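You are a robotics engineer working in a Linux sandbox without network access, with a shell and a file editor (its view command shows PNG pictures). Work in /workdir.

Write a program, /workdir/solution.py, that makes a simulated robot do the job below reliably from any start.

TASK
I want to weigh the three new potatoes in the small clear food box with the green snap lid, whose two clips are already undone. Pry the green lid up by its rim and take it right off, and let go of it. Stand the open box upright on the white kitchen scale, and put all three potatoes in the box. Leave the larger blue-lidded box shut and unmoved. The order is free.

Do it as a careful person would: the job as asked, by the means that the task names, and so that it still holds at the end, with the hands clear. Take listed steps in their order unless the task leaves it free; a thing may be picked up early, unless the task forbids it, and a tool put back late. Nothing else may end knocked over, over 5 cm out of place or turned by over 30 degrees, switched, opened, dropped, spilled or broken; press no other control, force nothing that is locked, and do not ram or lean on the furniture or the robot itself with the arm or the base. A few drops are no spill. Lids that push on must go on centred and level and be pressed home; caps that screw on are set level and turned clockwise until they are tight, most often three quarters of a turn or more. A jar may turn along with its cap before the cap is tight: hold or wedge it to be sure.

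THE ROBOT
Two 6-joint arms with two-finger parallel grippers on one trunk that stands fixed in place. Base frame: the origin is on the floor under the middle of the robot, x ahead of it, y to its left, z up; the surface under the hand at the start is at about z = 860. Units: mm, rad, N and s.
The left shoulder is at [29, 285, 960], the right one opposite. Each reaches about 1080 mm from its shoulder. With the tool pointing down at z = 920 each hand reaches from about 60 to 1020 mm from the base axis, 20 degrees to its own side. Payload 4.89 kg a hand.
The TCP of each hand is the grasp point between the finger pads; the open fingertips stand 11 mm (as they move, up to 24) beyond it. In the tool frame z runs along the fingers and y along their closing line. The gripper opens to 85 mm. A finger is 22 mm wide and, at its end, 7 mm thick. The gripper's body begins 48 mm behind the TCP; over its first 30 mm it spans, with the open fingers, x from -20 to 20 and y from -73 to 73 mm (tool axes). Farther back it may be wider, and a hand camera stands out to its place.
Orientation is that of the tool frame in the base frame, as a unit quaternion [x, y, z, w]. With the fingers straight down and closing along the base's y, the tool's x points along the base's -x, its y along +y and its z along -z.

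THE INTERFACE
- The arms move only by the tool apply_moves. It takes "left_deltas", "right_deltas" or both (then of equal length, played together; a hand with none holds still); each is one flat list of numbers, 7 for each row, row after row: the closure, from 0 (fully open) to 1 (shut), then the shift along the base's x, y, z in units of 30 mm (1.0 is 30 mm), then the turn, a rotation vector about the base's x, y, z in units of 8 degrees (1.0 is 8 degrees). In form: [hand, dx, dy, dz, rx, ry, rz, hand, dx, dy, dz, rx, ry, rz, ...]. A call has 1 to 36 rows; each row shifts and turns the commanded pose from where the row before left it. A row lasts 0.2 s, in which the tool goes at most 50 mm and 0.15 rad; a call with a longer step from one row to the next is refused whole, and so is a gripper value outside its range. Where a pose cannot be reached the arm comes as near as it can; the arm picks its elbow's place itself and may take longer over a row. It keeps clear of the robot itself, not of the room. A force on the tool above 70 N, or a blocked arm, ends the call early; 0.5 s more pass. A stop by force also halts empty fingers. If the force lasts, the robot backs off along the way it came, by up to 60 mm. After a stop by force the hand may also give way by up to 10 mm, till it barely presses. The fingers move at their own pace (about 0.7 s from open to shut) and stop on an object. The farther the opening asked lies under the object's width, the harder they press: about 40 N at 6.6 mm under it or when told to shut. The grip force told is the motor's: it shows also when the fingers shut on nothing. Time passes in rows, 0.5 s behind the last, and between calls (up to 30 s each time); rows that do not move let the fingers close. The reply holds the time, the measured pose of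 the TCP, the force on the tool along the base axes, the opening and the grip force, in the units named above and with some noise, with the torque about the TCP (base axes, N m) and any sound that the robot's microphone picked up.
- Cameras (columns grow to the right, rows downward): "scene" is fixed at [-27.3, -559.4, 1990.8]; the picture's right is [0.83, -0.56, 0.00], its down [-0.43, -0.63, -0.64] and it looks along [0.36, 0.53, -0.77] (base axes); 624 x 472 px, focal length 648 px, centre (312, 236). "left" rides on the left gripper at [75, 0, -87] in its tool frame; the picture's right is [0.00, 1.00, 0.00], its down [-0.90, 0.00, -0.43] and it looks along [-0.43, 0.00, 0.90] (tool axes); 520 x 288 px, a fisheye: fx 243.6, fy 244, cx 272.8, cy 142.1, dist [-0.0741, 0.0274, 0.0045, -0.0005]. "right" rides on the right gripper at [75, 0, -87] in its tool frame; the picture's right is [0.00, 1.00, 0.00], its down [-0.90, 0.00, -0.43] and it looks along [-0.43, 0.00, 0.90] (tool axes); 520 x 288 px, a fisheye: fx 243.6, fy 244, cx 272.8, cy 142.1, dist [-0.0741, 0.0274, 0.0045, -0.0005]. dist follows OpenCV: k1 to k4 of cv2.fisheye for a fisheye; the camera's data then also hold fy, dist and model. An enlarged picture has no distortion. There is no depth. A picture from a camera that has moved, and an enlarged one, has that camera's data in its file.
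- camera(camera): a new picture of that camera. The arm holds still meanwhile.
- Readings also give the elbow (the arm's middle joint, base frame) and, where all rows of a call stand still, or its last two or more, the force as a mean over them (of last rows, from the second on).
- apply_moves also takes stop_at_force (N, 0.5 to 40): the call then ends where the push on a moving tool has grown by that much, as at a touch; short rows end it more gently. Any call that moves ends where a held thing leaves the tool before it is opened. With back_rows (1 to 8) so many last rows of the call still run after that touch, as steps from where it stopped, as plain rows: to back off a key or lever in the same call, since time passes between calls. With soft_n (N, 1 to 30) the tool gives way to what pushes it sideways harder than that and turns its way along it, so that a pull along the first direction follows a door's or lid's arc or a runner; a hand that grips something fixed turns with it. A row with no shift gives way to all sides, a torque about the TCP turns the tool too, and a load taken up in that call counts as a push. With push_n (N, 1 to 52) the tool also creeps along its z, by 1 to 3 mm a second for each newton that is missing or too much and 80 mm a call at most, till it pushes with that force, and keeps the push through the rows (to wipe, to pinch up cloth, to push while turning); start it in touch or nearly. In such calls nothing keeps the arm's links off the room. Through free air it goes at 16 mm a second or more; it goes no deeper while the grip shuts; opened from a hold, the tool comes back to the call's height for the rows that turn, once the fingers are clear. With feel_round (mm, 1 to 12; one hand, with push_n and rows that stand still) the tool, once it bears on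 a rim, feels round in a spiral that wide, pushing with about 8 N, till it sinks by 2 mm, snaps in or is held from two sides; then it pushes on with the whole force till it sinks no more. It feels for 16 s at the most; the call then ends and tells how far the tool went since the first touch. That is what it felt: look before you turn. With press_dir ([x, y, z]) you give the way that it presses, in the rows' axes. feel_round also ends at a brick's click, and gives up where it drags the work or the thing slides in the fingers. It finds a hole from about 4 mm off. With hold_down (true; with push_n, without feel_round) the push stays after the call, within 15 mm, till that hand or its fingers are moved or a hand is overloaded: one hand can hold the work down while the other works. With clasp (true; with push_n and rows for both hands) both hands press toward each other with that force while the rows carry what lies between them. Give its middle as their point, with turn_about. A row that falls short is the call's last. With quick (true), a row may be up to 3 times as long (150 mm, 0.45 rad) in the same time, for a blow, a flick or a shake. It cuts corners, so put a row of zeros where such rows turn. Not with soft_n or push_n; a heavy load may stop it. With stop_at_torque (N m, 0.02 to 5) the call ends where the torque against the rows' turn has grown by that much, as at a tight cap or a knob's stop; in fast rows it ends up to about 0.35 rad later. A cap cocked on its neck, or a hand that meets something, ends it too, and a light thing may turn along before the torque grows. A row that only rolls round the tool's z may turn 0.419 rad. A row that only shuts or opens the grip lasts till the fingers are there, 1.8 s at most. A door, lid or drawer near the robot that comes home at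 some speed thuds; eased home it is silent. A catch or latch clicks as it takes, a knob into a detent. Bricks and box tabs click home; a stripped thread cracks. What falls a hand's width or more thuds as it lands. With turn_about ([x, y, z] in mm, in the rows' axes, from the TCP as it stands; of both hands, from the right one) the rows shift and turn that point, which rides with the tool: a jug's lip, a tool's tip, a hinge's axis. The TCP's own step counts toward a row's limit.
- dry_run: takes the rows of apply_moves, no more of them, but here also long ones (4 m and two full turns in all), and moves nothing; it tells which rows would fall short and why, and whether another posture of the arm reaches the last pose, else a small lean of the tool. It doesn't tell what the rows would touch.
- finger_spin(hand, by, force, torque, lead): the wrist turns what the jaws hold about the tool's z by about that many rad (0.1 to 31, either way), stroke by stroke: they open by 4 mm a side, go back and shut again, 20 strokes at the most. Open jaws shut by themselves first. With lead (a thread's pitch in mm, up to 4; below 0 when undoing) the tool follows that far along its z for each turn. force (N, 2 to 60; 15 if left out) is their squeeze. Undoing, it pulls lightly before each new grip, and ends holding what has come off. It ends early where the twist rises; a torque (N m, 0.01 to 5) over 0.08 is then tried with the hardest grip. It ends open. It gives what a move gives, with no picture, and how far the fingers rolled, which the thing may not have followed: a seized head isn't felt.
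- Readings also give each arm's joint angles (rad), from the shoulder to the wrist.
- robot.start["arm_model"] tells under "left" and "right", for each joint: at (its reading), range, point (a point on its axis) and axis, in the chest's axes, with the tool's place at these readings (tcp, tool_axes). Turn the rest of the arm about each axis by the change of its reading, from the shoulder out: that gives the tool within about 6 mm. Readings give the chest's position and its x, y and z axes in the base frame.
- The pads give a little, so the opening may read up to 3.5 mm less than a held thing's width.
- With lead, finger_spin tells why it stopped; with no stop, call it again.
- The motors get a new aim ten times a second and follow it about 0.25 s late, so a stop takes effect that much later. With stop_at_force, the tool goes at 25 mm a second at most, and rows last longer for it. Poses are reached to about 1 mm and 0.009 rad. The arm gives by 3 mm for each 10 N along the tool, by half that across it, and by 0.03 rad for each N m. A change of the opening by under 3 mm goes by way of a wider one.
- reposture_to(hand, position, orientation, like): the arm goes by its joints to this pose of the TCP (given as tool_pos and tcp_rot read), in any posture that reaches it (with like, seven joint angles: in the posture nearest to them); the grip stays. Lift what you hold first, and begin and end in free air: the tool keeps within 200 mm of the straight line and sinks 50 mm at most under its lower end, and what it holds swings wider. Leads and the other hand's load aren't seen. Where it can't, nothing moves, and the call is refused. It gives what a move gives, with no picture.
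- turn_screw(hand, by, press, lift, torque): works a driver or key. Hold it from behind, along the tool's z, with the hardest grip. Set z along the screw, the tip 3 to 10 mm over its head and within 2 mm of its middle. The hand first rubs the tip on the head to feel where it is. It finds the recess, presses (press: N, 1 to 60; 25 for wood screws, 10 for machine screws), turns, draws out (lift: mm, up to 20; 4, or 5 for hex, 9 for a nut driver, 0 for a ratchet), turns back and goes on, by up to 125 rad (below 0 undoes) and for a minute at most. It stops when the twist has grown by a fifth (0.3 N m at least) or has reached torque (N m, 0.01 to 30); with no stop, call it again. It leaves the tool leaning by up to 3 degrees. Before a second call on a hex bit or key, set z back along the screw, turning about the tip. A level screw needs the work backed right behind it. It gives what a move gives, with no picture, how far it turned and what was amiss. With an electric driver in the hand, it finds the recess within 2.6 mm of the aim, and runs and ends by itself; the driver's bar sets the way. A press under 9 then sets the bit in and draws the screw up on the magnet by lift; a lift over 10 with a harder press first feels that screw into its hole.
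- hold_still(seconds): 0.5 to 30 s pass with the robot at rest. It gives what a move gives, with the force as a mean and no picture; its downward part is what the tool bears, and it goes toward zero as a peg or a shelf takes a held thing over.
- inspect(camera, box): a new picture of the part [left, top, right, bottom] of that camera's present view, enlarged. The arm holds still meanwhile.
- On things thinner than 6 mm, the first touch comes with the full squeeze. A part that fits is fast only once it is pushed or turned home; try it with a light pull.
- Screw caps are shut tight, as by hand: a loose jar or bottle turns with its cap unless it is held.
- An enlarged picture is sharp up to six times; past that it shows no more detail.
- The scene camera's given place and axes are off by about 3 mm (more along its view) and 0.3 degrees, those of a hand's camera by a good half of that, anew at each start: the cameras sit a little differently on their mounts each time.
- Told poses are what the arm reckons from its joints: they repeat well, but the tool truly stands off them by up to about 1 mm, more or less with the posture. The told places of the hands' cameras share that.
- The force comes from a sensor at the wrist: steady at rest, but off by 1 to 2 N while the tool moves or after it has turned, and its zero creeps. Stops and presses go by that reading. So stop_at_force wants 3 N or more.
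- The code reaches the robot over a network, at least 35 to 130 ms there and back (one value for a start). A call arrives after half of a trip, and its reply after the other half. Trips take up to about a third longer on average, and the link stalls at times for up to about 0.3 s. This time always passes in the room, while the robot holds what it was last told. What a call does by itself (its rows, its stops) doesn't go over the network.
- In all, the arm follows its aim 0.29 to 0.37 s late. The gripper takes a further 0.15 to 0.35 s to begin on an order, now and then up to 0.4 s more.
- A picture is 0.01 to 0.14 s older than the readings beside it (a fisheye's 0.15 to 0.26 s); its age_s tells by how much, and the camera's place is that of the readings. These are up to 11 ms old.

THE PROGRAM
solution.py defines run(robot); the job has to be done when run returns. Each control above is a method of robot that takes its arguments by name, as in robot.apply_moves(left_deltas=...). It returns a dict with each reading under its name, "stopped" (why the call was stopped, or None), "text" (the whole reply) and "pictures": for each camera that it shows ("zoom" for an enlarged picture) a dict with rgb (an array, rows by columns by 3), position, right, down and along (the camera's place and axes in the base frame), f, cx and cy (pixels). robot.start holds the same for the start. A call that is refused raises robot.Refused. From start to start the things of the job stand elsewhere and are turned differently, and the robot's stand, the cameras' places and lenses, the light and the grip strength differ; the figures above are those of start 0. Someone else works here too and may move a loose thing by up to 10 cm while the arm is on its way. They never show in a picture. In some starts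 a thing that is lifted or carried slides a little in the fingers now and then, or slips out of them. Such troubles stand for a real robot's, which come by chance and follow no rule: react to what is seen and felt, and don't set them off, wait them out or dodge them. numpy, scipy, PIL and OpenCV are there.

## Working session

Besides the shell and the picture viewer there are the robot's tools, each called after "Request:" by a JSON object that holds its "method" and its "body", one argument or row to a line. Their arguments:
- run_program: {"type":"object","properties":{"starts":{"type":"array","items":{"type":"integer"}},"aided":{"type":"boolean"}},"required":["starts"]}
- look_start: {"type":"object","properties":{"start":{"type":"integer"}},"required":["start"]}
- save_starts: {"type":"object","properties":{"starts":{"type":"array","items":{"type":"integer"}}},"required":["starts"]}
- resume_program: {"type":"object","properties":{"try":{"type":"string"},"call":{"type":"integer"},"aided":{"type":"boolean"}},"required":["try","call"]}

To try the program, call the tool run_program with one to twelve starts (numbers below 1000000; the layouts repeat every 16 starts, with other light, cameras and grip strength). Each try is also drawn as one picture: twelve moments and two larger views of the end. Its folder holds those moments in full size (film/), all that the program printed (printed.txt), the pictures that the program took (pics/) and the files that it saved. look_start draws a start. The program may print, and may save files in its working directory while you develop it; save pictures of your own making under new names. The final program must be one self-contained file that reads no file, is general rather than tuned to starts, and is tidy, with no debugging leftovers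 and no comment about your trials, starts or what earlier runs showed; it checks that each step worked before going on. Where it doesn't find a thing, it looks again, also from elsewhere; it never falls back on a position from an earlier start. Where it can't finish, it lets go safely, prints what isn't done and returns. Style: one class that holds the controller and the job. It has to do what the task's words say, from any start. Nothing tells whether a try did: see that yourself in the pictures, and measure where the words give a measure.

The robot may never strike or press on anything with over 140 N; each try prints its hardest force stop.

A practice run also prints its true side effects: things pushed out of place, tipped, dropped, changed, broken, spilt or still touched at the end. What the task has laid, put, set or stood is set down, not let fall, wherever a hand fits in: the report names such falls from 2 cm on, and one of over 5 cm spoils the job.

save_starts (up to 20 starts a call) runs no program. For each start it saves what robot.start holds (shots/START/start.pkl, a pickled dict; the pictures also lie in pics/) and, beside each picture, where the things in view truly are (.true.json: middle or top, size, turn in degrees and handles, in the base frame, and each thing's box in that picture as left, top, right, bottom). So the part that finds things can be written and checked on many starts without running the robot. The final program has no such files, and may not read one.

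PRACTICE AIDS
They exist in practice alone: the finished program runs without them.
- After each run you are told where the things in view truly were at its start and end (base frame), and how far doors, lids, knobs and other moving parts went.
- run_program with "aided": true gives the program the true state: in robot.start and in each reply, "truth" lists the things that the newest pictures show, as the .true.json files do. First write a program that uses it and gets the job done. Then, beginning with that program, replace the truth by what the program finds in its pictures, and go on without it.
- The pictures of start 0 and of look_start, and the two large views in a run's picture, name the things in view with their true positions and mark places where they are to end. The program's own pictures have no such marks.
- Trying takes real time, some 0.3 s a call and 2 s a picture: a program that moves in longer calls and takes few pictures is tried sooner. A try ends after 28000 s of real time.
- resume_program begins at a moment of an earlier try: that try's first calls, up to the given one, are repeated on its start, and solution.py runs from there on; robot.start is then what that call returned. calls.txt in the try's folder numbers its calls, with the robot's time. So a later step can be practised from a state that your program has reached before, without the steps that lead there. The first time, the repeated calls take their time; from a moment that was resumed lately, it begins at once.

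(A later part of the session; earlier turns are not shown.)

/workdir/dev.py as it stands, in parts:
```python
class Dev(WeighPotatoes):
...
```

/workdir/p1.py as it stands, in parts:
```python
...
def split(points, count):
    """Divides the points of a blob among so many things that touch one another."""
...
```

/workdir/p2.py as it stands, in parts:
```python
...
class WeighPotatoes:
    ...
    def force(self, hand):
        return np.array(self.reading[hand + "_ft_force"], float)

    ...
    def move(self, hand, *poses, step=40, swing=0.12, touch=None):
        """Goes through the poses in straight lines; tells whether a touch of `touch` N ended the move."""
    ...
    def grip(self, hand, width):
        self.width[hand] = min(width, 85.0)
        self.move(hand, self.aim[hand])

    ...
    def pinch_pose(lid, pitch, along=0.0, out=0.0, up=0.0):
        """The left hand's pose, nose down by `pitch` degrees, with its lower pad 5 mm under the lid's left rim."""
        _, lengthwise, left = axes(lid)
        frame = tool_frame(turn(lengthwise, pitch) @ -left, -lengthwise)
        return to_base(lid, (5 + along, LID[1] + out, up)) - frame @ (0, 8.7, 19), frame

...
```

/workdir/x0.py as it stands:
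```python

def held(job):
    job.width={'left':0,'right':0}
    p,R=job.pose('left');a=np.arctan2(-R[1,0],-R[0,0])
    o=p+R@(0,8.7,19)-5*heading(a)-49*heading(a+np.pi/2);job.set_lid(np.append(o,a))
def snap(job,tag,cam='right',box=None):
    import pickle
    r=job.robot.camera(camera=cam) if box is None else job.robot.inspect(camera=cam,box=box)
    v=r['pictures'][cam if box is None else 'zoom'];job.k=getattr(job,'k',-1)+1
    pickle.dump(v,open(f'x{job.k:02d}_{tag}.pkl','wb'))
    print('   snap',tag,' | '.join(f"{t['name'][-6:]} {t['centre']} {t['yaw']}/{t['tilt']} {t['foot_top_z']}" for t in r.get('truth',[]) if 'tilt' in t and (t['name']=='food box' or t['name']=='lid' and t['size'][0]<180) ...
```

View /tmp/m.png

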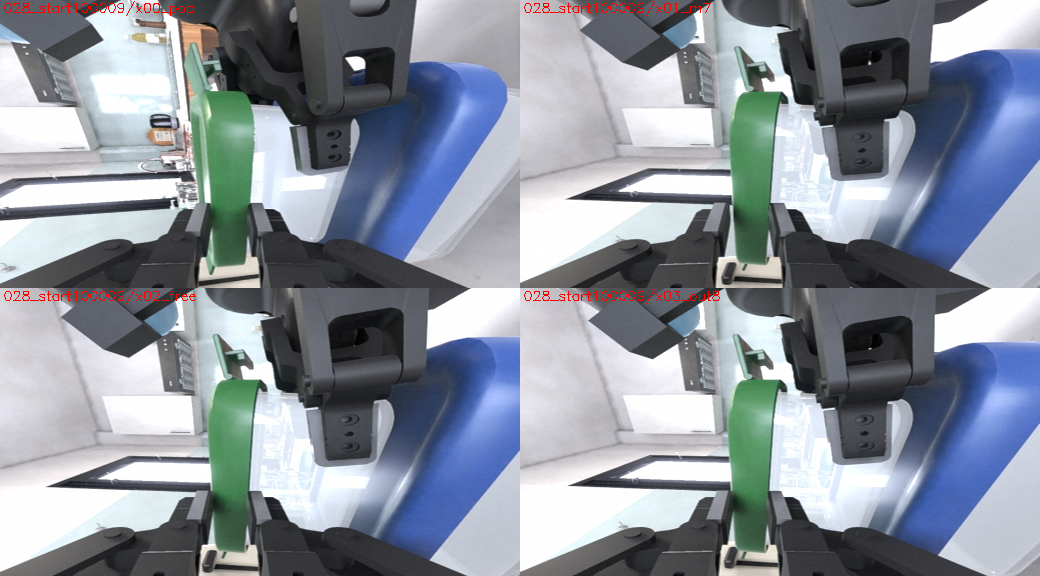

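```bash
cd /workdir && cat > x1.py <<'E'
def experiment(job):
    held(job);L=job.lid.copy();log=Dev.logf;Dev.line=lambda *a:None
    def st(tag):
        r=job.reading;t=[t for t in job.robot.camera(camera='right')['truth'] if t['name']=='lid' and t['size'][0]<180][0]
        print('   ',tag,t['centre'],t['tilt'],t['foot_top_z'],'w',r['left_grip_width'],r['left_grip_force'],'RF',r['right_ft_force'],r.get('heard',''),file=log,flush=True)
    P=lambda p,out=0,up=0:job.pinch_pose(L,p,out=out-D,up=up)
    D=0;job.move('left',P(12.9,up=4.5),step=1.5);job.move('left',P(10,up=1),step=3)
    for D,p0,p1,inw in ((1.5,10,-4,0),(3,10,-4,0),(0,20,4,0),(1.5,20,4,0),(0,10,-4,0),(1.5,3,-9,0)):
        print(D,p0,p1,inw,file=log)
        try:
            job.grip('left',32);job.move('left',P(p0),step=3);job.grip('left',0);st('grip')
            job.move('left',P(p0+2.9,up=4.5),step=1.5)
            job.move('left',P(p0,up=4),P(p1,up=4,out=-inw),step=3,swing=.06);st('tilt')
            job.move('left',P(p0,up=2),step=3,swing=.06)
        except RuntimeError as e: print(e,file=log)
E
cat p1.py p2.py dev.py x0.py x1.py > solution.py; python3 - <<'E'
import pickle,glob
for d in sorted(glob.glob('/workdir/runs/02[457]*')):
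    L=open(d+'/log.txt').read().split('\n');i=[k for k,l in enumerate(L) if ' pry ' in l][0]
    print(d[-12:],[l.split('RF ')[1].split(',')[1] for l in L[i-5:i-2]],[l.split(' w ')[1][:4] for l in L[i-1:i+16] if ' w ' in l and ' l ' in l][:13])
E
```

```text
/024_start16 ['0.1', '-0.4', '-2.1'] ['17.6', '17.6', '17.2', '17.2', '17.2', '17.2', '17.2', '17.2', '17.2', '17.2', '26.0', '26.0', '26.0']
/025_start17 ['0.0', '-0.4', '-2.2'] ['17.7', '17.7', '16.8', '16.8', '17.2', '31.6', '31.6', '31.6', '31.6', '31.6']
/025_start18 ['0.6', '-1.3', '-3.5'] ['17.7', '17.7', '17.7', '17.7', '17.7', '17.7', '17.7', '17.7', '17.7', '17.7', '26.0', '26.0', '26.0']
/025_start19 ['0.3', '-1.2', '-2.6'] ['17.6', '17.6', '17.2', '17.2', '16.8', '16.8', '16.8', '16.8', '16.8', '17.2', '26.0', '26.0', '26.0']
/025_start20 ['-0.2', '-0.2', '-3.5'] ['17.6', '17.6', '17.3', '17.3', '17.3', '17.3', '17.3', '17.3', '17.3', '17.3', '25.9', '25.9', '25.9']
/025_start21 ['0.8', '0.5', '-1.9'] ['17.7', '17.7', '17.7', '17.7', '16.7', '16.7', '16.7', '16.7', '16.7', '17.3', '26.0', '26.0', '26.0']
/025_start22 ['-0.2', '-2.2', '-5.2'] ['17.6', '17.6', '17.6', '17.6', '17.6', '17.6', '17.6', '17.6', '17.6', '17.6', '26.5', '26.5', '26.5']
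/025_start23 ['-0.3', '-0.2', '-2.4'] ['17.6', '17.6', '17.6', '17.6', '17.6', '17.6', '17.6', '17.2', '17.2', '17.2', '25.6', '25.6', '25.6']
/025_start24 ['-0.2', '-1.0', '-4.4'] ['17.7', '17.7', '16.8', '16.8', '16.8', '31.6', '31.6', '31.6', '31.6', '31.6']
/025_start29 ['0.8', '-0.4', '-2.1'] ['17.6', '17.6', '17.2', '17.2', '17.2', '17.2', '17.2', '17.2', '17.2', '17.2', '26.0', '26.0', '26.0']
/025_start30 ['0.6', '0.6', '-1.5'] ['17.6', '17.6', '17.6', '17.6', '17.6', '17.6', '17.6', '17.6', '17.6', '17.6', '26.2', '26.2', '26.2']
_start100009 ['-0.2', '-0.4', '-2.6'] ['17.8', '17.8', '17.8', '18.1', '16.6', '16.6', '16.6', '16.6', '16.6', '17.0', '31.4', '31.4', '31.4']
_start200010 ['1.0', '-1.1', '-3.9'] ['17.6', '17.6', '17.6', '17.6', '17.6', '17.6', '17.6', '17.6', '17.6', '17.6', '17.6', '26.5', '26.5']
/027_start24 ['-0.3', '-0.1', '-3.4'] ['17.7', '17.7', '17.1', '16.8', '16.8', '16.8', '16.8', '16.8', '16.8', '16.8', '16.8', '25.5', '25.5']
_start300011 ['0.0', '-1.9', '-3.9'] ['17.6', '17.6', '17.6', '17.6', '17.6', '17.6', '17.6', '17.6', '17.6', '17.6', '17.6', '17.6', '26.5']
_start400012 ['0.7', '-0.5', '-2.4'] ['17.6', '17.6', '17.6', '17.2', '17.2', '17.2', '17.2', '17.2', '17.2', '17.2', '17.2', '26.0', '25.6']
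_start500015 ['0.0', '0.0', '-2.1'] ['17.6', '17.6', '17.6', '17.6', '17.6', '17.6', '17.6', '17.6', '17.6', '17.6', '17.6', '17.6', '26.4']
_start600001 ['0.2', '-1.4', '-4.6'] ['17.7', '17.7', '17.7', '17.7', '17.7', '17.1', '17.1', '17.1', '17.1', '17.1', '17.1', '26.1', '26.1']
_start700008 ['-0.1', '-1.9', '-3.9'] ['17.7', '17.7', '17.2', '17.2', '17.2', '17.2', '17.2', '17.2', '17.2', '17.2', '17.2', '26.0', '26.0']
```

Request:
{"method": "resume_program", "body": {
  "try": "027_start100009",
  "call": 52,
  "aided": true
}}

```text
start 100009: the program ran to its end; ended at 139 s after 50 calls; force stops 0; side effects: food box is still touched; food box/cap is still touched; picture: runs/029_start100009/film.png
truly, at the start (base frame, mm): food box middle [500.0, -200.0, 954.0], turned 180.0 degrees; kitchen scale pan top [688.0, 45.0, 878.0], turned -90.0 degrees; new potato middle [472.0, -64.0, 877.0], turned 135.0 degrees; new potato middle [401.0, 296.0, 877.0], turned -163.0 degrees; new potato middle [343.0, 198.0, 876.0], turned -5.0 degrees; lid middle [500.0, -200.0, 983.0], turned 180.0 degrees; green-lidded food box clip middle [598.0, -200.0, 989.0], turned to 100.0 degrees (shut 0.0, open 100.0); green-lidded food box clip middle [402.0, -200.0, 989.0], turned to 100.0 degrees (shut 0.0, open 100.0); lid middle [500.0, -200.0, 919.0], turned 180.0 degrees; sandwich box clip middle [405.0, -200.0, 912.0], turned to 0.0 degrees (shut 0.0, open 100.0); sandwich box middle [500.0, -200.0, 890.0], turned 180.0 degrees; measuring jug middle [635.0, -395.0, 932.0], turned -90.0 degrees; toaster browning dial middle [701.0, -260.0, 898.0], turned to 100.0 degrees (shut 0.0, open 250.0); toaster lever middle [811.0, -230.0, 986.0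], slid to -0.0 (shut 0.0, open 76.0); kitchen scale tare button middle [584.0, -10.0, 879.0], slid to -0.0 (shut 0.0, open 2.0); rice jar lid middle [835.0, -75.0, 1002.0], turned 180.0 degrees
truly, at the end (base frame, mm): food box middle [502.0, -198.0, 954.0], turned 179.0 degrees; kitchen scale pan top [688.0, 45.0, 878.0], turned -90.0 degrees; new potato middle [472.0, -64.0, 877.0], turned 135.0 degrees; food box top [502.0, -198.0, 928.0], turned 179.0 degrees; new potato middle [401.0, 296.0, 877.0], turned -163.0 degrees; new potato middle [343.0, 198.0, 876.0], turned -5.0 degrees; lid middle [500.0, -200.0, 919.0], turned 180.0 degrees; lid middle [502.0, -198.0, 985.0], turned 179.0 degrees; green-lidded food box clip middle [404.0, -196.0, 992.0], turned to 99.5 degrees (shut 0.0, open 100.0); sandwich box middle [500.0, -200.0, 890.0], turned 180.0 degrees; green-lidded food box clip middle [600.0, -199.0, 990.0], turned to 99.5 degrees (shut 0.0, open 100.0); toaster browning dial middle [701.0, -260.0, 898.0], turned to 100.0 degrees (shut 0.0, open 250.0); measuring jug middle [635.0, -395.0, 932.0], turned -90.0 degrees; tea drawer middle [527.0, -220.0, 691.0], slid to 0.0 (shut 0.0, open 420.0); kitchen scale middle [670.0, 45.0, 869.0], turned -90.0 degrees; toaster lever middle [811.0, -230.0, 986.0], slid to -0.0 (shut 0.0, open 76.0)
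truly, parts that move: green-lidded food box clip turns from 0 (shut) to 100 (open) degrees: 100 at the start, 100 to 100 on the way, 100 at the end; green-lidded food box clip turns from 0 (shut) to 100 (open) degrees: 100 at the start, 100 to 100 on the way, 100 at the end; sandwich box clip turns from 0 (shut) to 100 (open) degrees: 0 at the start, 0 to 0 on the way, 0 at the end; toaster browning dial turns from 0 (shut) to 250 (open) degrees: 100 at the start, 100 to 100 on the way, 100 at the end; toaster lever slides from 0 (shut) to 76 (open) mm: -0 at the start, -0 to -0 on the way, -0 at the end; kitchen scale tare button slides from 0 (shut) to 2 (open) mm: -0 at the start, -0 to -0 on the way, -0 at the end; green-lidded food box clip turns from 0 (shut) to 100 (open) degrees: 99.9 at the start, 99.9 to 99.9 on the way, 99.9 at the end; green-lidded food box clip turns from 0 (shut) to 100 (open) degrees: 99.9 at the start, 99.9 to 99.9 on the way, 99.9 at the end
```

```bash
cd /workdir && cut -c1-150 runs/029*/log.txt
```

```text
1.5 10 -4 0
    grip [502.0, -198.0, 983.0] 0 [974.0, 991.0] w 18.1 31.8 RF [0.0, -0.3, 0.4] 
    tilt [502.0, -196.0, 994.0] 10 [977.0, 1011.0] w 17.0 31.3 RF [-0.3, -0.9, 2.5] 
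3 10 -4 0
    grip [502.0, -198.0, 983.0] 0 [974.0, 991.0] w 18.1 31.5 RF [0.0, -1.1, 0.7] 
    tilt [502.0, -197.0, 990.0] 5 [977.0, 1003.0] w 16.6 32.2 RF [0.0, -1.8, 0.9] 
0 20 4 0
    grip [502.0, -198.0, 983.0] 0 [974.0, 991.0] w 19.2 31.3 RF [-0.1, 0.2, -0.2] 
    tilt [502.0, -197.0, 992.0] 6 [978.0, 1005.0] w 17.8 31.7 RF [0.3, 0.1, 0.1] 
1.5 20 4 0
    grip [502.0, -198.0, 983.0] 0 [974.0, 991.0] w 19.6 32.0 RF [0.2, 0.2, -0.4] 
    tilt [502.0, -198.0, 989.0] 2 [978.0, 999.0] w 17.0 32.0 RF [0.5, 0.3, 0.8] 
0 10 -4 0
    grip [502.0, -199.0, 983.0] 0 [974.0, 991.0] w 17.8 31.7 RF [0.2, -0.1, -0.2] 
    tilt [502.0, -195.0, 997.0] 13 [977.0, 1017.0] w 17.8 31.3 RF [0.5, 0.3, -0.2] 
1.5 3 -9 0
    grip [502.0, -198.0, 983.0] 0 [974.0, 991.0] w 17.0 32.2 RF [0.2, -0.2, 0.0] 
    tilt [503.0, -195.0, 996.0] 12 [977.0, 1015.0] w 16.6 31.5 RF [1.0, 0.4, 1.3] 
```

```bash
cd /workdir && cat > x1.py <<'E'
def experiment(job):
    held(job);L=job.lid.copy();log=Dev.logf;Dev.line=lambda *a:None
    def st(cam=True):
        r=job.reading;s=f"w{r['left_grip_width']} RF{r['right_ft_force']}{r.get('heard','')}".replace(', ',',')
        if cam:t=[t for t in job.robot.camera(camera='right')['truth'] if t['name']=='lid' and t['size'][0]<180][0];s+=f" tilt {t['tilt']} {t['foot_top_z'][0]:.0f}"
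        print(s,end=' | ',file=log,flush=True)
    P=lambda p,out=0,up=0:job.pinch_pose(L,p,out=out-D,up=up)
    D=0;job.move('left',P(12.9,up=4.5),step=1.5);job.move('left',P(10,up=1.5),step=3)
    for rep in range(4):
      for D,up,inw in ((0,4,0),(0,4,1.5),(0,4,-1),(0,1.5,0),(0,6.5,0),(0,1.5,1.5)):
        print('\n',up,inw,end=': ',file=log)
        try:
            job.grip('left',32);job.move('left',P(10),step=3);job.grip('left',0)
            job.move('left',P(12.9,up=4.5),step=1.5)
            job.move('left',P(10,up=up,out=-inw),P(5,up=up,out=-inw),step=3,swing=.06);st(0)
            job.move('left',P(-4,up=up,out=-inw),step=3,swing=.06);st()
            job.move('left',P(10,up=2),step=3,swing=.06)
        except RuntimeError as e: print(e,file=log)
E
cat p1.py p2.py dev.py x0.py x1.py > solution.py
```

```text
(no output)
```

Request:
{"method": "resume_program", "body": {
  "try": "027_start100009",
  "call": 52,
  "aided": true
}}

```text
start 100009: the program ran to its end; ended at 326 s after 194 calls; force stops 0; side effects: food box is still touched; food box/cap is still touched; picture: runs/030_start100009/film.png
truly, at the start (base frame, mm): food box middle [500.0, -200.0, 954.0], turned 180.0 degrees; kitchen scale pan top [688.0, 45.0, 878.0], turned -90.0 degrees; new potato middle [472.0, -64.0, 877.0], turned 135.0 degrees; new potato middle [401.0, 296.0, 877.0], turned -163.0 degrees; new potato middle [343.0, 198.0, 876.0], turned -5.0 degrees; lid middle [500.0, -200.0, 983.0], turned 180.0 degrees; green-lidded food box clip middle [598.0, -200.0, 989.0], turned to 100.0 degrees (shut 0.0, open 100.0); green-lidded food box clip middle [402.0, -200.0, 989.0], turned to 100.0 degrees (shut 0.0, open 100.0); lid middle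 [500.0, -200.0, 919.0], turned 180.0 degrees; sandwich box clip middle [405.0, -200.0, 912.0], turned to 0.0 degrees (shut 0.0, open 100.0); sandwich box middle [500.0, -200.0, 890.0], turned 180.0 degrees; measuring jug middle [635.0, -395.0, 932.0], turned -90.0 degrees; toaster browning dial middle [701.0, -260.0, 898.0], turned to 100.0 degrees (shut 0.0, open 250.0); toaster lever middle [811.0, -230.0, 986.0], slid to -0.0 (shut 0.0, open 76.0); kitchen scale tare button middle [584.0, -10.0, 879.0], slid to -0.0 (shut 0.0, open 2.0); rice jar lid middle [835.0, -75.0, 1002.0], turned 180.0 degrees
truly, at the end (base frame, mm): food box middle [502.0, -200.0, 954.0], turned 179.0 degrees; new potato middle [472.0, -64.0, 877.0], turned 135.0 degrees; food box top [502.0, -200.0, 928.0], turned 179.0 degrees; new potato middle [401.0, 296.0, 877.0], turned -163.0 degrees; new potato middle [343.0, 198.0, 876.0], turned -5.0 degrees; lid middle [499.0, -201.0, 919.0], turned 180.0 degrees; lid middle [502.0, -200.0, 983.0], turned 179.0 degrees; green-lidded food box clip middle [404.0, -198.0, 988.0], turned to 98.2 degrees (shut 0.0, open 100.0); sandwich box middle [499.0, -201.0, 890.0], turned 180.0 degrees; green-lidded food box clip middle [600.0, -203.0, 988.0], turned to 98.2 degrees (shut 0.0, open 100.0); toaster browning dial middle [701.0, -260.0, 898.0], turned to 100.0 degrees (shut 0.0, open 250.0); measuring jug middle [635.0, -395.0, 932.0], turned -90.0 degrees; tea drawer middle [527.0, -220.0, 691.0], slid to 0.0 (shut 0.0, open 420.0); kitchen scale middle [670.0, 45.0, 869.0], turned -90.0 degrees; toaster lever middle [811.0, -230.0, 986.0], slid to -0.0 (shut 0.0, open 76.0); rice jar lid middle [835.0, -75.0, 1002.0], turned 180.0 degrees
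truly, parts that move: green-lidded food box clip turns from 0 (shut) to 100 (open) degrees: 100 at the start, 100 to 100 on the way, 100 at the end; green-lidded food box clip turns from 0 (shut) to 100 (open) degrees: 100 at the start, 100 to 100 on the way, 100 at the end; sandwich box clip turns from 0 (shut) to 100 (open) degrees: 0 at the start, 0 to 0 on the way, 0 at the end; toaster browning dial turns from 0 (shut) to 250 (open) degrees: 100 at the start, 100 to 100 on the way, 100 at the end; toaster lever slides from 0 (shut) to 76 (open) mm: -0 at the start, -0 to -0 on the way, -0 at the end; kitchen scale tare button slides from 0 (shut) to 2 (open) mm: -0 at the start, -0 to -0 on the way, -0 at the end; green-lidded food box clip turns from 0 (shut) to 100 (open) degrees: 99.9 at the start, 99.7 to 99.9 on the way, 99.7 at the end; green-lidded food box clip turns from 0 (shut) to 100 (open) degrees: 99.9 at the start, 98.8 to 99.9 on the way, 98.8 at the end
```

```bash
cd /workdir && sort -s -k1,2 runs/030*/log.txt | cut -c1-150
```

```text
 1.5 0: w17.8 RF[0.0,-0.2,2.3] | w17.8 RF[0.0,-0.3,2.6] tilt 13 975 | 
 1.5 0: w17.0 RF[0.5,-0.6,2.2] | w16.6 RF[0.8,1.0,3.3] tilt 1 974 | 
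 1.5 0: w17.0 RF[1.3,-1.1,1.1] | w16.6 RF[1.7,-0.9,2.7] tilt 1 974 | 
 1.5 0: w17.0 RF[0.2,-2.2,0.5] | w16.6 RF[0.4,-2.5,2.3] tilt 1 974 | 
 1.5 1.5: w17.8 RF[0.0,-2.2,2.4] | w17.0 RF[0.3,-2.3,2.2] tilt 9 974 | 
 1.5 1.5: w17.0 RF[0.2,-2.4,2.1] | w16.6 RF[0.9,-2.0,3.2] tilt 1 974 | 
 1.5 1.5: w17.0 RF[1.0,-2.5,1.1] | w16.6 RF[1.0,-3.0,2.5] tilt 1 974 | 
 1.5 1.5: w17.0 RF[1.1,-3.9,0.2] | w16.6 RF[1.8,-4.7,2.0] tilt 1 974 | 
 4 -1: w17.8 RF[0.7,0.3,2.3] | w17.8 RF[0.0,0.5,3.1] tilt 12 977 | 
 4 -1: w17.8 RF[0.3,-0.1,1.9]pop | w17.8 RF[0.7,-0.3,1.5] tilt 12 976 | 
 4 -1: w17.0 RF[0.3,0.8,1.4] | w16.6 RF[0.3,1.5,3.0] tilt 1 974 | 
 4 -1: w17.0 RF[0.6,-0.7,1.1] | w16.6 RF[0.7,-1.3,1.9] tilt 1 974 | 
 4 0: w17.8 RF[-0.2,0.3,0.8] | w17.8 RF[0.2,0.1,1.5] tilt 14 978 | 
 4 0: w17.8 RF[-0.1,0.2,2.0] | w17.8 RF[0.0,-0.6,2.1] tilt 11 976 | 
 4 0: w17.0 RF[-0.2,-1.1,2.0] | w16.6 RF[0.1,0.6,2.5] tilt 0 974 | 
 4 0: w17.0 RF[0.3,-1.3,1.1] | w16.6 RF[-1.0,-0.5,2.5] tilt 1 974 | 
 4 1.5: w17.8 RF[0.9,-1.4,2.1] | w17.8 RF[0.9,-2.3,3.2] tilt 13 977 | 
 4 1.5: w17.0 RF[1.0,-3.6,2.7] | w17.0 RF[-0.2,-1.3,1.7] tilt 8 977 | 
 4 1.5: w17.0 RF[-0.6,-2.6,1.9] | w16.6 RF[-0.6,-2.0,2.5] tilt 0 974 | 
 4 1.5: w17.0 RF[1.2,-3.6,1.9] | w16.6 RF[1.2,-3.9,3.1] tilt 1 974 | 
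 6.5 0: w17.8 RF[0.1,-0.2,4.1] | w17.8 RF[0.7,0.3,3.9] tilt 13 979 | 
 6.5 0: w17.8 RF[-0.3,-0.5,1.9]pop | w17.0 RF[-0.5,0.0,2.6] tilt 11 977 | 
 6.5 0: w17.0 RF[0.3,-2.6,2.2]pop | w17.0 RF[0.1,-1.7,2.1] tilt 8 976 | 
 6.5 0: w17.0 RF[0.5,-2.1,2.5] | w16.6 RF[0.5,-1.9,3.1] tilt 0 974 | 
```

```bash
cd /workdir && cat > x1.py <<'E'
def experiment(job):
    held(job);L=job.lid.copy();log=Dev.logf;Dev.line=lambda *a:None
    def st(cam=True):
        r=job.reading;s=f"w{r['left_grip_width']} RF{r['right_ft_force'][1:]}{r.get('heard','')}".replace(', ',',')
        if cam:t=[t for t in job.robot.camera(camera='right')['truth'] if t['name']=='lid' and t['size'][0]<180][0];s+=f" tilt {t['tilt']} {t['foot_top_z'][0]:.0f}"
        print(s,end=' | ',file=log,flush=True)
    P=lambda p,out=0,up=0:job.pinch_pose(L,p,out=out-D,up=up)
    D=0;job.move('left',P(12.9,up=4.5),step=1.5);job.move('left',P(10,up=1.5),step=3)
    for rep in range(2):
      for D0,p0 in ((1,10),(2,10),(3,10),(4,10),(1,5),(2,5),(3,5),(4,5),(2,0),(3,0),(4,0)):
        try:
            D=0;job.grip('left',32);job.move('left',P(10,out=2),step=3);f0=job.force('right')[1];F=[]
            for d in range(4,14):
                job.move('left',P(10,out=-d),step=3);F.append(round(f0-job.force('right')[1],1))
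                if F[-1]>2:break
            L[1]-=d-F[-1]/1.15-5.3;D=D0
            print('\n',p0,D,np.array(F)[-3:],round(L[1],1),end=': ',file=log)
            job.move('left',P(p0),step=3);job.grip('left',0);st(0)
            job.move('left',P(p0+2.9,up=4.5),step=1.5);st(0)
            job.move('left',P(p0,up=4),P(-9.5,up=4),step=3,swing=.06);st()
            job.move('left',P(-9.5,up=4,out=7),step=3);st(0)
            job.move('left',P(-9.5,up=4),P(3,up=3),step=3,swing=.06)
        except RuntimeError as e: print(e,file=log)
E
cat p1.py p2.py dev.py x0.py x1.py > solution.py
```

```text
(no output)
```

Request:
{"method": "resume_program", "body": {
  "try": "027_start100009",
  "call": 52,
  "aided": true
}}

```text
start 100009: the program ran to its end; ended at 456 s after 304 calls; force stops 0; side effects: food box is still touched; food box/cap is still touched; picture: runs/031_start100009/film.png
truly, at the start (base frame, mm): food box middle [500.0, -200.0, 954.0], turned 180.0 degrees; kitchen scale pan top [688.0, 45.0, 878.0], turned -90.0 degrees; new potato middle [472.0, -64.0, 877.0], turned 135.0 degrees; new potato middle [401.0, 296.0, 877.0], turned -163.0 degrees; new potato middle [343.0, 198.0, 876.0], turned -5.0 degrees; lid middle [500.0, -200.0, 983.0], turned 180.0 degrees; green-lidded food box clip middle [598.0, -200.0, 989.0], turned to 100.0 degrees (shut 0.0, open 100.0); green-lidded food box clip middle [402.0, -200.0, 989.0], turned to 100.0 degrees (shut 0.0, open 100.0); lid middle [500.0, -200.0, 919.0], turned 180.0 degrees; sandwich box clip middle [405.0, -200.0, 912.0], turned to 0.0 degrees (shut 0.0, open 100.0); sandwich box middle [500.0, -200.0, 890.0], turned 180.0 degrees; measuring jug middle [635.0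, -395.0, 932.0], turned -90.0 degrees; toaster browning dial middle [701.0, -260.0, 898.0], turned to 100.0 degrees (shut 0.0, open 250.0); toaster lever middle [811.0, -230.0, 986.0], slid to -0.0 (shut 0.0, open 76.0); kitchen scale tare button middle [584.0, -10.0, 879.0], slid to -0.0 (shut 0.0, open 2.0); rice jar lid middle [835.0, -75.0, 1002.0], turned 180.0 degrees
truly, at the end (base frame, mm): food box middle [502.0, -199.0, 954.0], turned 179.0 degrees; kitchen scale pan top [688.0, 45.0, 878.0], turned -90.0 degrees; new potato middle [472.0, -64.0, 877.0], turned 135.0 degrees; food box top [502.0, -199.0, 928.0], turned 179.0 degrees; new potato middle [401.0, 296.0, 877.0], turned -163.0 degrees; new potato middle [343.0, 198.0, 876.0], turned -5.0 degrees; lid middle [500.0, -201.0, 919.0], turned 180.0 degrees; lid middle [502.0, -200.0, 984.0], turned 179.0 degrees; green-lidded food box clip middle [404.0, -198.0, 989.0], turned to 97.3 degrees (shut 0.0, open 100.0); sandwich box middle [500.0, -201.0, 890.0], turned 180.0 degrees; green-lidded food box clip middle [600.0, -202.0, 989.0], turned to 97.1 degrees (shut 0.0, open 100.0); toaster browning dial middle [701.0, -260.0, 898.0], turned to 100.0 degrees (shut 0.0, open 250.0); measuring jug middle [635.0, -395.0, 932.0], turned -90.0 degrees; tea drawer middle [527.0, -220.0, 691.0], slid to 0.0 (shut 0.0, open 420.0); kitchen scale middle [670.0, 45.0, 869.0], turned -90.0 degrees; toaster lever middle [811.0, -230.0, 986.0], slid to -0.0 (shut 0.0, open 76.0)
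truly, parts that move: green-lidded food box clip turns from 0 (shut) to 100 (open) degrees: 100 at the start, 100 to 100 on the way, 100 at the end; green-lidded food box clip turns from 0 (shut) to 100 (open) degrees: 100 at the start, 100 to 100 on the way, 100 at the end; sandwich box clip turns from 0 (shut) to 100 (open) degrees: 0 at the start, 0 to 0 on the way, 0 at the end; toaster browning dial turns from 0 (shut) to 250 (open) degrees: 100 at the start, 100 to 100 on the way, 100 at the end; toaster lever slides from 0 (shut) to 76 (open) mm: -0 at the start, -0 to -0 on the way, -0 at the end; kitchen scale tare button slides from 0 (shut) to 2 (open) mm: -0 at the start, -0 to -0 on the way, -0 at the end; green-lidded food box clip turns from 0 (shut) to 100 (open) degrees: 99.9 at the start, 99.9 to 99.9 on the way, 99.9 at the end; green-lidded food box clip turns from 0 (shut) to 100 (open) degrees: 99.9 at the start, 97.2 to 99.9 on the way, 97.2 at the end
```

```bash
cd /workdir && sort -s -k1,2 runs/031*/log.txt | cut -c1-170
```

```text
 0 2 [0.  1.1 3. ] -199.2: w16.6 RF[0.6,1.1] | w16.6 RF[-0.7,1.8] | w16.6 RF[0.7,1.8] tilt 10 977 | w16.6 RF[0.4,1.7] | 
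 0 2 [0.7 2.  3.7] -198.7: w16.6 RF[0.5,0.0] | w16.6 RF[-0.3,0.3]pop | w16.6 RF[0.0,0.4] tilt 11 976 | w16.6 RF[-0.1,0.6] | 
 0 3 [-0.5  0.8  2.6] -199.7: w16.6 RF[-1.5,1.1] | w16.6 RF[-0.8,1.4]pop | w16.6 RF[-1.6,2.0] tilt 10 977 | w16.6 RF[0.6,1.2] | 
 0 3 [0.3 1.3 2.3] -199.4: w16.6 RF[-0.6,0.3] | w16.6 RF[-1.8,0.2]pop | w16.6 RF[-1.9,0.5] tilt 10 976 | w16.6 RF[-0.2,0.1] | 
 0 4 [0.5 1.8 2.9] -199.9: w16.6 RF[-2.4,0.9] | w16.6 RF[-2.7,1.5] | w16.6 RF[-4.0,1.6] tilt 10 976 | w16.6 RF[0.8,1.1] | 
 0 4 [0.7 1.7 3.4] -199.1: w16.6 RF[-2.4,0.7] | w16.6 RF[-2.5,2.7] | w17.0 RF[-1.7,3.5] tilt 0 975 | w17.0 RF[7.5,4.4] | 
 10 1 [-0.5  1.5  2.3] -200.1: w18.1 RF[0.0,0.3]pop | w18.1 RF[-0.6,1.0] | w17.0 RF[0.8,1.1] tilt 14 977 | w17.0 RF[0.6,0.7] | 
 10 1 [1.1 1.9 3.6] -199.4: w17.8 RF[0.3,0.9] | w17.8 RF[0.1,1.0]pop | w17.8 RF[0.0,1.4] tilt 19 977 | w17.8 RF[0.1,1.2] | 
 10 2 [0.4 0.4 2.4] -198.7: w18.1 RF[0.1,-0.3] | w18.1 RF[0.9,0.5] | w17.0 RF[0.7,1.2] tilt 14 977 | w17.0 RF[0.2,0.4] | 
 10 2 [-0.2  0.9  3.1] -199.4: w18.1 RF[0.3,0.8] | w18.1 RF[-0.4,0.8] | w17.0 RF[-0.7,1.2] tilt 14 976 | w17.0 RF[-0.3,1.2] | 
 10 3 [0.  1.9 2.6] -199.1: w18.1 RF[-0.1,-0.2] | w18.1 RF[-0.4,0.0] | w16.6 RF[-0.2,4.4] tilt 1 976 | w16.6 RF[7.7,4.3] | 
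 10 3 [1.1 1.8 3.1] -199.4: w18.1 RF[-0.4,0.1] | w18.1 RF[0.0,1.4] | w16.6 RF[-1.2,3.4] tilt 0 975 | w16.6 RF[8.4,4.0] | 
 10 4 [0.4 1.5 2.6] -198.6: w18.1 RF[-2.2,2.3] | w18.1 RF[-2.6,1.9] | w16.6 RF[-1.6,2.8] tilt 2 975 | w16.6 RF[8.0,3.5] | 
 10 4 [0.5 1.7 2.4] -199.0: w18.1 RF[-1.1,0.4] | w18.5 RF[-1.9,3.5] | w16.6 RF[-2.3,2.6] tilt 0 974 | w16.6 RF[7.2,3.9] | 
 5 1 [0.2 1.  3.1] -198.6: w17.0 RF[0.6,1.8] | w17.0 RF[0.3,2.2]pop | w17.0 RF[-0.1,1.6] tilt 15 977 | w17.0 RF[0.8,2.3] | 
 5 1 [0.9 1.1 2.4] -198.7: w17.0 RF[-0.1,0.0] | w17.0 RF[0.1,0.6]pop | w17.0 RF[0.0,1.0] tilt 15 976 | w17.0 RF[0.4,0.9] | 
 5 2 [0.5 1.4 2.1] -199.4: w17.8 RF[0.1,1.8] | w17.0 RF[-0.2,1.8] | w17.0 RF[-0.1,3.0] tilt 14 977 | w17.0 RF[0.8,2.6] | 
 5 2 [1.3 1.9 3.5] -199.3: w17.0 RF[0.8,0.6] | w17.0 RF[0.6,0.2] | w16.6 RF[0.9,3.2] tilt 4 975 | w16.6 RF[10.2,4.1] | 
 5 3 [0.7 1.5 3.1] -199.4: w17.0 RF[-0.6,1.5] | w17.0 RF[-0.3,1.6] | w16.6 RF[-0.4,4.2] tilt 2 976 | w16.6 RF[8.1,3.8] | 
 5 3 [0.7 1.1 2.8] -198.6: w17.0 RF[0.3,0.3] | w17.0 RF[1.1,3.3] | w16.6 RF[0.8,3.6]pop tilt 7 975 | w16.6 RF[9.6,3.4] | 
 5 4 [0.1 0.7 2.3] -199.1: w17.0 RF[-1.5,1.5] | w17.0 RF[-1.6,1.9]pop | w16.6 RF[-3.1,1.9] tilt 12 977 | w16.6 RF[0.8,1.9] | 
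 5 4 [0.5 1.6 2.4] -199.2: w17.0 RF[-2.4,0.4] | w17.0 RF[-3.2,1.0]pop | w16.6 RF[-1.9,2.7] tilt 6 975 | w16.6 RF[6.8,3.6] | 
```

```bash
cd /workdir && python3 - <<'E'
s=open('x1.py').read()
s=s.replace("((1,10),(2,10),(3,10),(4,10),(1,5),(2,5),(3,5),(4,5),(2,0),(3,0),(4,0))","((1,10),(2,10),(3,10),(4,10),(0,5),(1,5),(2,5),(3,5),(4,5),(0,0),(1,0),(3,0))")
s=s.replace("P(p0,up=4),P(-9.5,up=4)","P(p0,up=2+.15*p0),P(-9.5,up=1.5)").replace("P(-9.5,up=4,out=7)","P(-9.5,up=3,out=7)").replace("P(-9.5,up=4),P(3,up=3)","P(-9.5,up=2),P(3,up=2)")
s=s.replace("RF{r['right_ft_force'][1:]}","RF{r['right_ft_force'][1:]+r['right_wrist_torque'][:cam]}").replace("job.grip('left',0);st(0)","job.grip('left',0)").replace("np.array(F)[-3:],","")
open('x1.py','w').write(s)
E
cat p1.py p2.py dev.py x0.py x1.py > solution.py
```

```text
(no output)
```

Request:
{"method": "resume_program", "body": {
  "try": "025_start24",
  "call": 25,
  "aided": true
}}

```text
start 24: the program ran to its end; ended at 446 s after 326 calls; force stops 0; side effects: food box is still touched; food box/cap is still touched; picture: runs/032_start24/film.png
truly, at the start (base frame, mm): food box middle [400.0, -100.0, 954.0], turned 180.0 degrees; kitchen scale pan top [588.0, 145.0, 878.0], turned -90.0 degrees; new potato middle [242.0, -27.0, 877.0], turned 144.0 degrees; new potato middle [236.0, 165.0, 877.0], turned -40.0 degrees; new potato middle [383.0, 230.0, 876.0], turned -104.0 degrees; lid middle [400.0, -100.0, 983.0], turned 180.0 degrees; green-lidded food box clip middle [302.0, -100.0, 989.0], turned to 100.0 degrees (shut 0.0, open 100.0); green-lidded food box clip middle [498.0, -100.0, 989.0], turned to 100.0 degrees (shut 0.0, open 100.0); lid middle [400.0, -100.0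, 919.0], turned 180.0 degrees; sandwich box clip middle [305.0, -100.0, 912.0], turned to 0.0 degrees (shut 0.0, open 100.0); sandwich box clip middle [495.0, -100.0, 912.0], turned to 0.0 degrees (shut 0.0, open 100.0); sandwich box middle [400.0, -100.0, 890.0], turned 180.0 degrees; measuring jug middle [535.0, -295.0, 932.0], turned -90.0 degrees
truly, at the end (base frame, mm): food box middle [400.0, -100.0, 955.0], turned 180.0 degrees; kitchen scale pan top [588.0, 145.0, 878.0], turned -90.0 degrees; new potato middle [242.0, -27.0, 877.0], turned 144.0 degrees; food box top [400.0, -100.0, 929.0], turned 180.0 degrees; new potato middle [383.0, 230.0, 876.0], turned -104.0 degrees; lid middle [417.0, -66.0, 994.0], turned -179.0 degrees; lid middle [399.0, -100.0, 919.0], turned 180.0 degrees; sandwich box middle [399.0, -100.0, 890.0], turned 180.0 degrees; green-lidded food box clip middle [319.0, -67.0, 998.0], turned to 96.9 degrees (shut 0.0, open 100.0); green-lidded food box clip middle [515.0, -64.0, 1000.0], turned to 97.1 degrees (shut 0.0, open 100.0); sandwich box clip middle [494.0, -100.0, 912.0], turned to 0.0 degrees (shut 0.0, open 100.0); kitchen scale tare button middle [484.0, 90.0, 879.0], slid to -0.0 (shut 0.0, open 2.0); toaster browning dial middle [601.0, -160.0, 898.0], turned to 100.0 degrees (shut 0.0, open 250.0); measuring jug middle [535.0, -295.0, 932.0], turned -90.0 degrees; kitchen scale middle [570.0, 145.0, 869.0], turned -90.0 degrees; toaster lever middle [711.0, -130.0, 986.0], slid to -0.0 (shut 0.0, open 76.0)
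truly, parts that move: green-lidded food box clip turns from 0 (shut) to 100 (open) degrees: 100 at the start, 99.9 to 100 on the way, 99.9 at the end; green-lidded food box clip turns from 0 (shut) to 100 (open) degrees: 100 at the start, 99.6 to 100 on the way, 99.6 at the end; sandwich box clip turns from 0 (shut) to 100 (open) degrees: 0 at the start, 0 to 0 on the way, 0 at the end; sandwich box clip turns from 0 (shut) to 100 (open) degrees: 0 at the start, 0 to 0 on the way, 0 at the end; green-lidded food box clip turns from 0 (shut) to 100 (open) degrees: 99.9 at the start, 99.1 to 99.9 on the way, 99.1 at the end; sandwich box clip turns from 0 (shut) to 100 (open) degrees: 0 at the start, 0 to 0 on the way, 0 at the end; kitchen scale tare button slides from 0 (shut) to 2 (open) mm: -0 at the start, -0 to -0 on the way, -0 at the end; toaster lever slides from 0 (shut) to 76 (open) mm: -0 at the start, -0 to -0 on the way, -0 at the end
```

```bash
cd /workdir && sort -s -k1,2 runs/032*/log.txt | cut -c1-170
```

```text
 0 0 -100.3: w17.1 RF[-2.3,0.5] | w16.8 RF[-3.2,0.8,0.16] tilt 11 977 | w16.5 RF[-0.7,0.2] | 
 0 0 -99.9: w18.0 RF[-0.1,-2.8] | w17.7 RF[-0.9,-1.4,-0.01] tilt 8 978 | w15.9 RF[-0.7,-0.2] | 
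 0 1 -100.5: w18.0 RF[0.8,8.3] | w16.8 RF[1.0,4.4,0.17] tilt 11 977 | w16.5 RF[-0.5,1.0] | 
 0 1 -99.7: w16.5 RF[-0.3,-2.4] | w16.5 RF[-1.3,-0.7,0.02] tilt 9 976 | w15.9 RF[-1.1,0.0] | 
 0 3 -100.3: w18.0 RF[0.6,7.3] | w16.8 RF[0.0,4.8,0.19] tilt 11 976 | w16.5 RF[-0.5,1.3] | 
 0 3 -100.0: w16.5 RF[-1.3,14.4] | w15.7 RF[-0.4,8.8,0.38] tilt 13 977 | w16.5 RF[-0.7,1.5] | 
 10 1 -101.6: w17.7 RF[-0.4,2.1] | w17.1 RF[-0.1,0.1,0.0] tilt 13 975 | w16.8 RF[-0.1,0.3] | 
 10 1 -100.8: w18.8 RF[0.0,6.2] | w16.8 RF[-0.1,5.1,0.22] tilt 11 976 | w16.5 RF[-0.6,1.2] | 
 10 2 -101.1: w17.7 RF[0.4,1.5] | w17.1 RF[-0.6,0.0,0.02] tilt 13 976 | w17.1 RF[-0.4,0.3] | 
 10 2 -100.7: w18.8 RF[0.3,6.5] | w16.8 RF[0.5,4.2,0.18] tilt 11 976 | w16.5 RF[-0.7,1.3] | 
 10 3 -100.3: w18.0 RF[0.9,1.8] | w16.8 RF[0.7,3.2,-0.15] tilt 2 975 | w16.8 RF[11.9,5.6] | 
 10 3 -100.8: w18.8 RF[0.9,5.5] | w16.8 RF[-0.4,3.7,0.16] tilt 12 975 | w16.5 RF[-0.9,1.0] | 
 10 4 -101.2: w18.0 RF[-2.6,2.5] | w16.8 RF[-3.4,2.6,-0.1] tilt 2 976 | w16.8 RF[8.4,4.1] | 
 10 4 -100.1: w18.8 RF[1.1,6.4] | w16.8 RF[-2.2,5.1,0.26] tilt 11 975 | w16.5 RF[-1.0,1.1] | 
 5 0 -100.7: w17.1 RF[-2.4,2.2] | w16.8 RF[-0.9,0.7,-0.01] tilt 12 977 | w16.8 RF[-0.2,0.4] | 
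 5 0 -100.1: w17.7 RF[-3.1,-0.5] | w16.8 RF[-3.6,-0.2,0.08] tilt 11 976 | w16.5 RF[-0.8,0.1] | 
 5 1 -99.5: w16.8 RF[-1.2,3.3] | w16.8 RF[-1.6,0.2,0.06] tilt 8 978 | w16.8 RF[-0.3,0.6] | 
 5 1 -100.6: w18.0 RF[-0.4,8.9] | w16.5 RF[-0.7,6.4,0.29] tilt 11 975 | w16.5 RF[-0.8,1.0] | 
 5 2 -100.3: w16.8 RF[0.8,5.5] | w16.8 RF[-0.4,2.0,0.1] tilt 13 977 | w16.8 RF[0.1,0.4] | 
 5 2 -100.5: w18.0 RF[-0.7,10.3] | w16.5 RF[0.7,6.2,0.26] tilt 12 976 | w16.8 RF[-0.4,1.0] | 
 5 3 -100.3: w18.8 RF[1.7,4.3] | w17.1 RF[0.1,2.6,0.12] tilt 12 977 | w16.8 RF[0.0,0.7] | 
 5 3 -100.0: w18.0 RF[-0.2,9.8] | w16.5 RF[-0.4,6.4,0.27] tilt 12 976 | w16.8 RF[-0.5,2.0] | 
 5 4 -100.6: w18.8 RF[-1.3,5.0] | w16.8 RF[-2.9,3.9,0.26] tilt 11 977 | w16.5 RF[-0.5,1.5] | 
 5 4 -100.4: w17.7 RF[-1.1,10.6] | w16.5 RF[-1.8,7.5,0.38] tilt 12 977 | w17.7 RF[-0.4,1.9] | 
```

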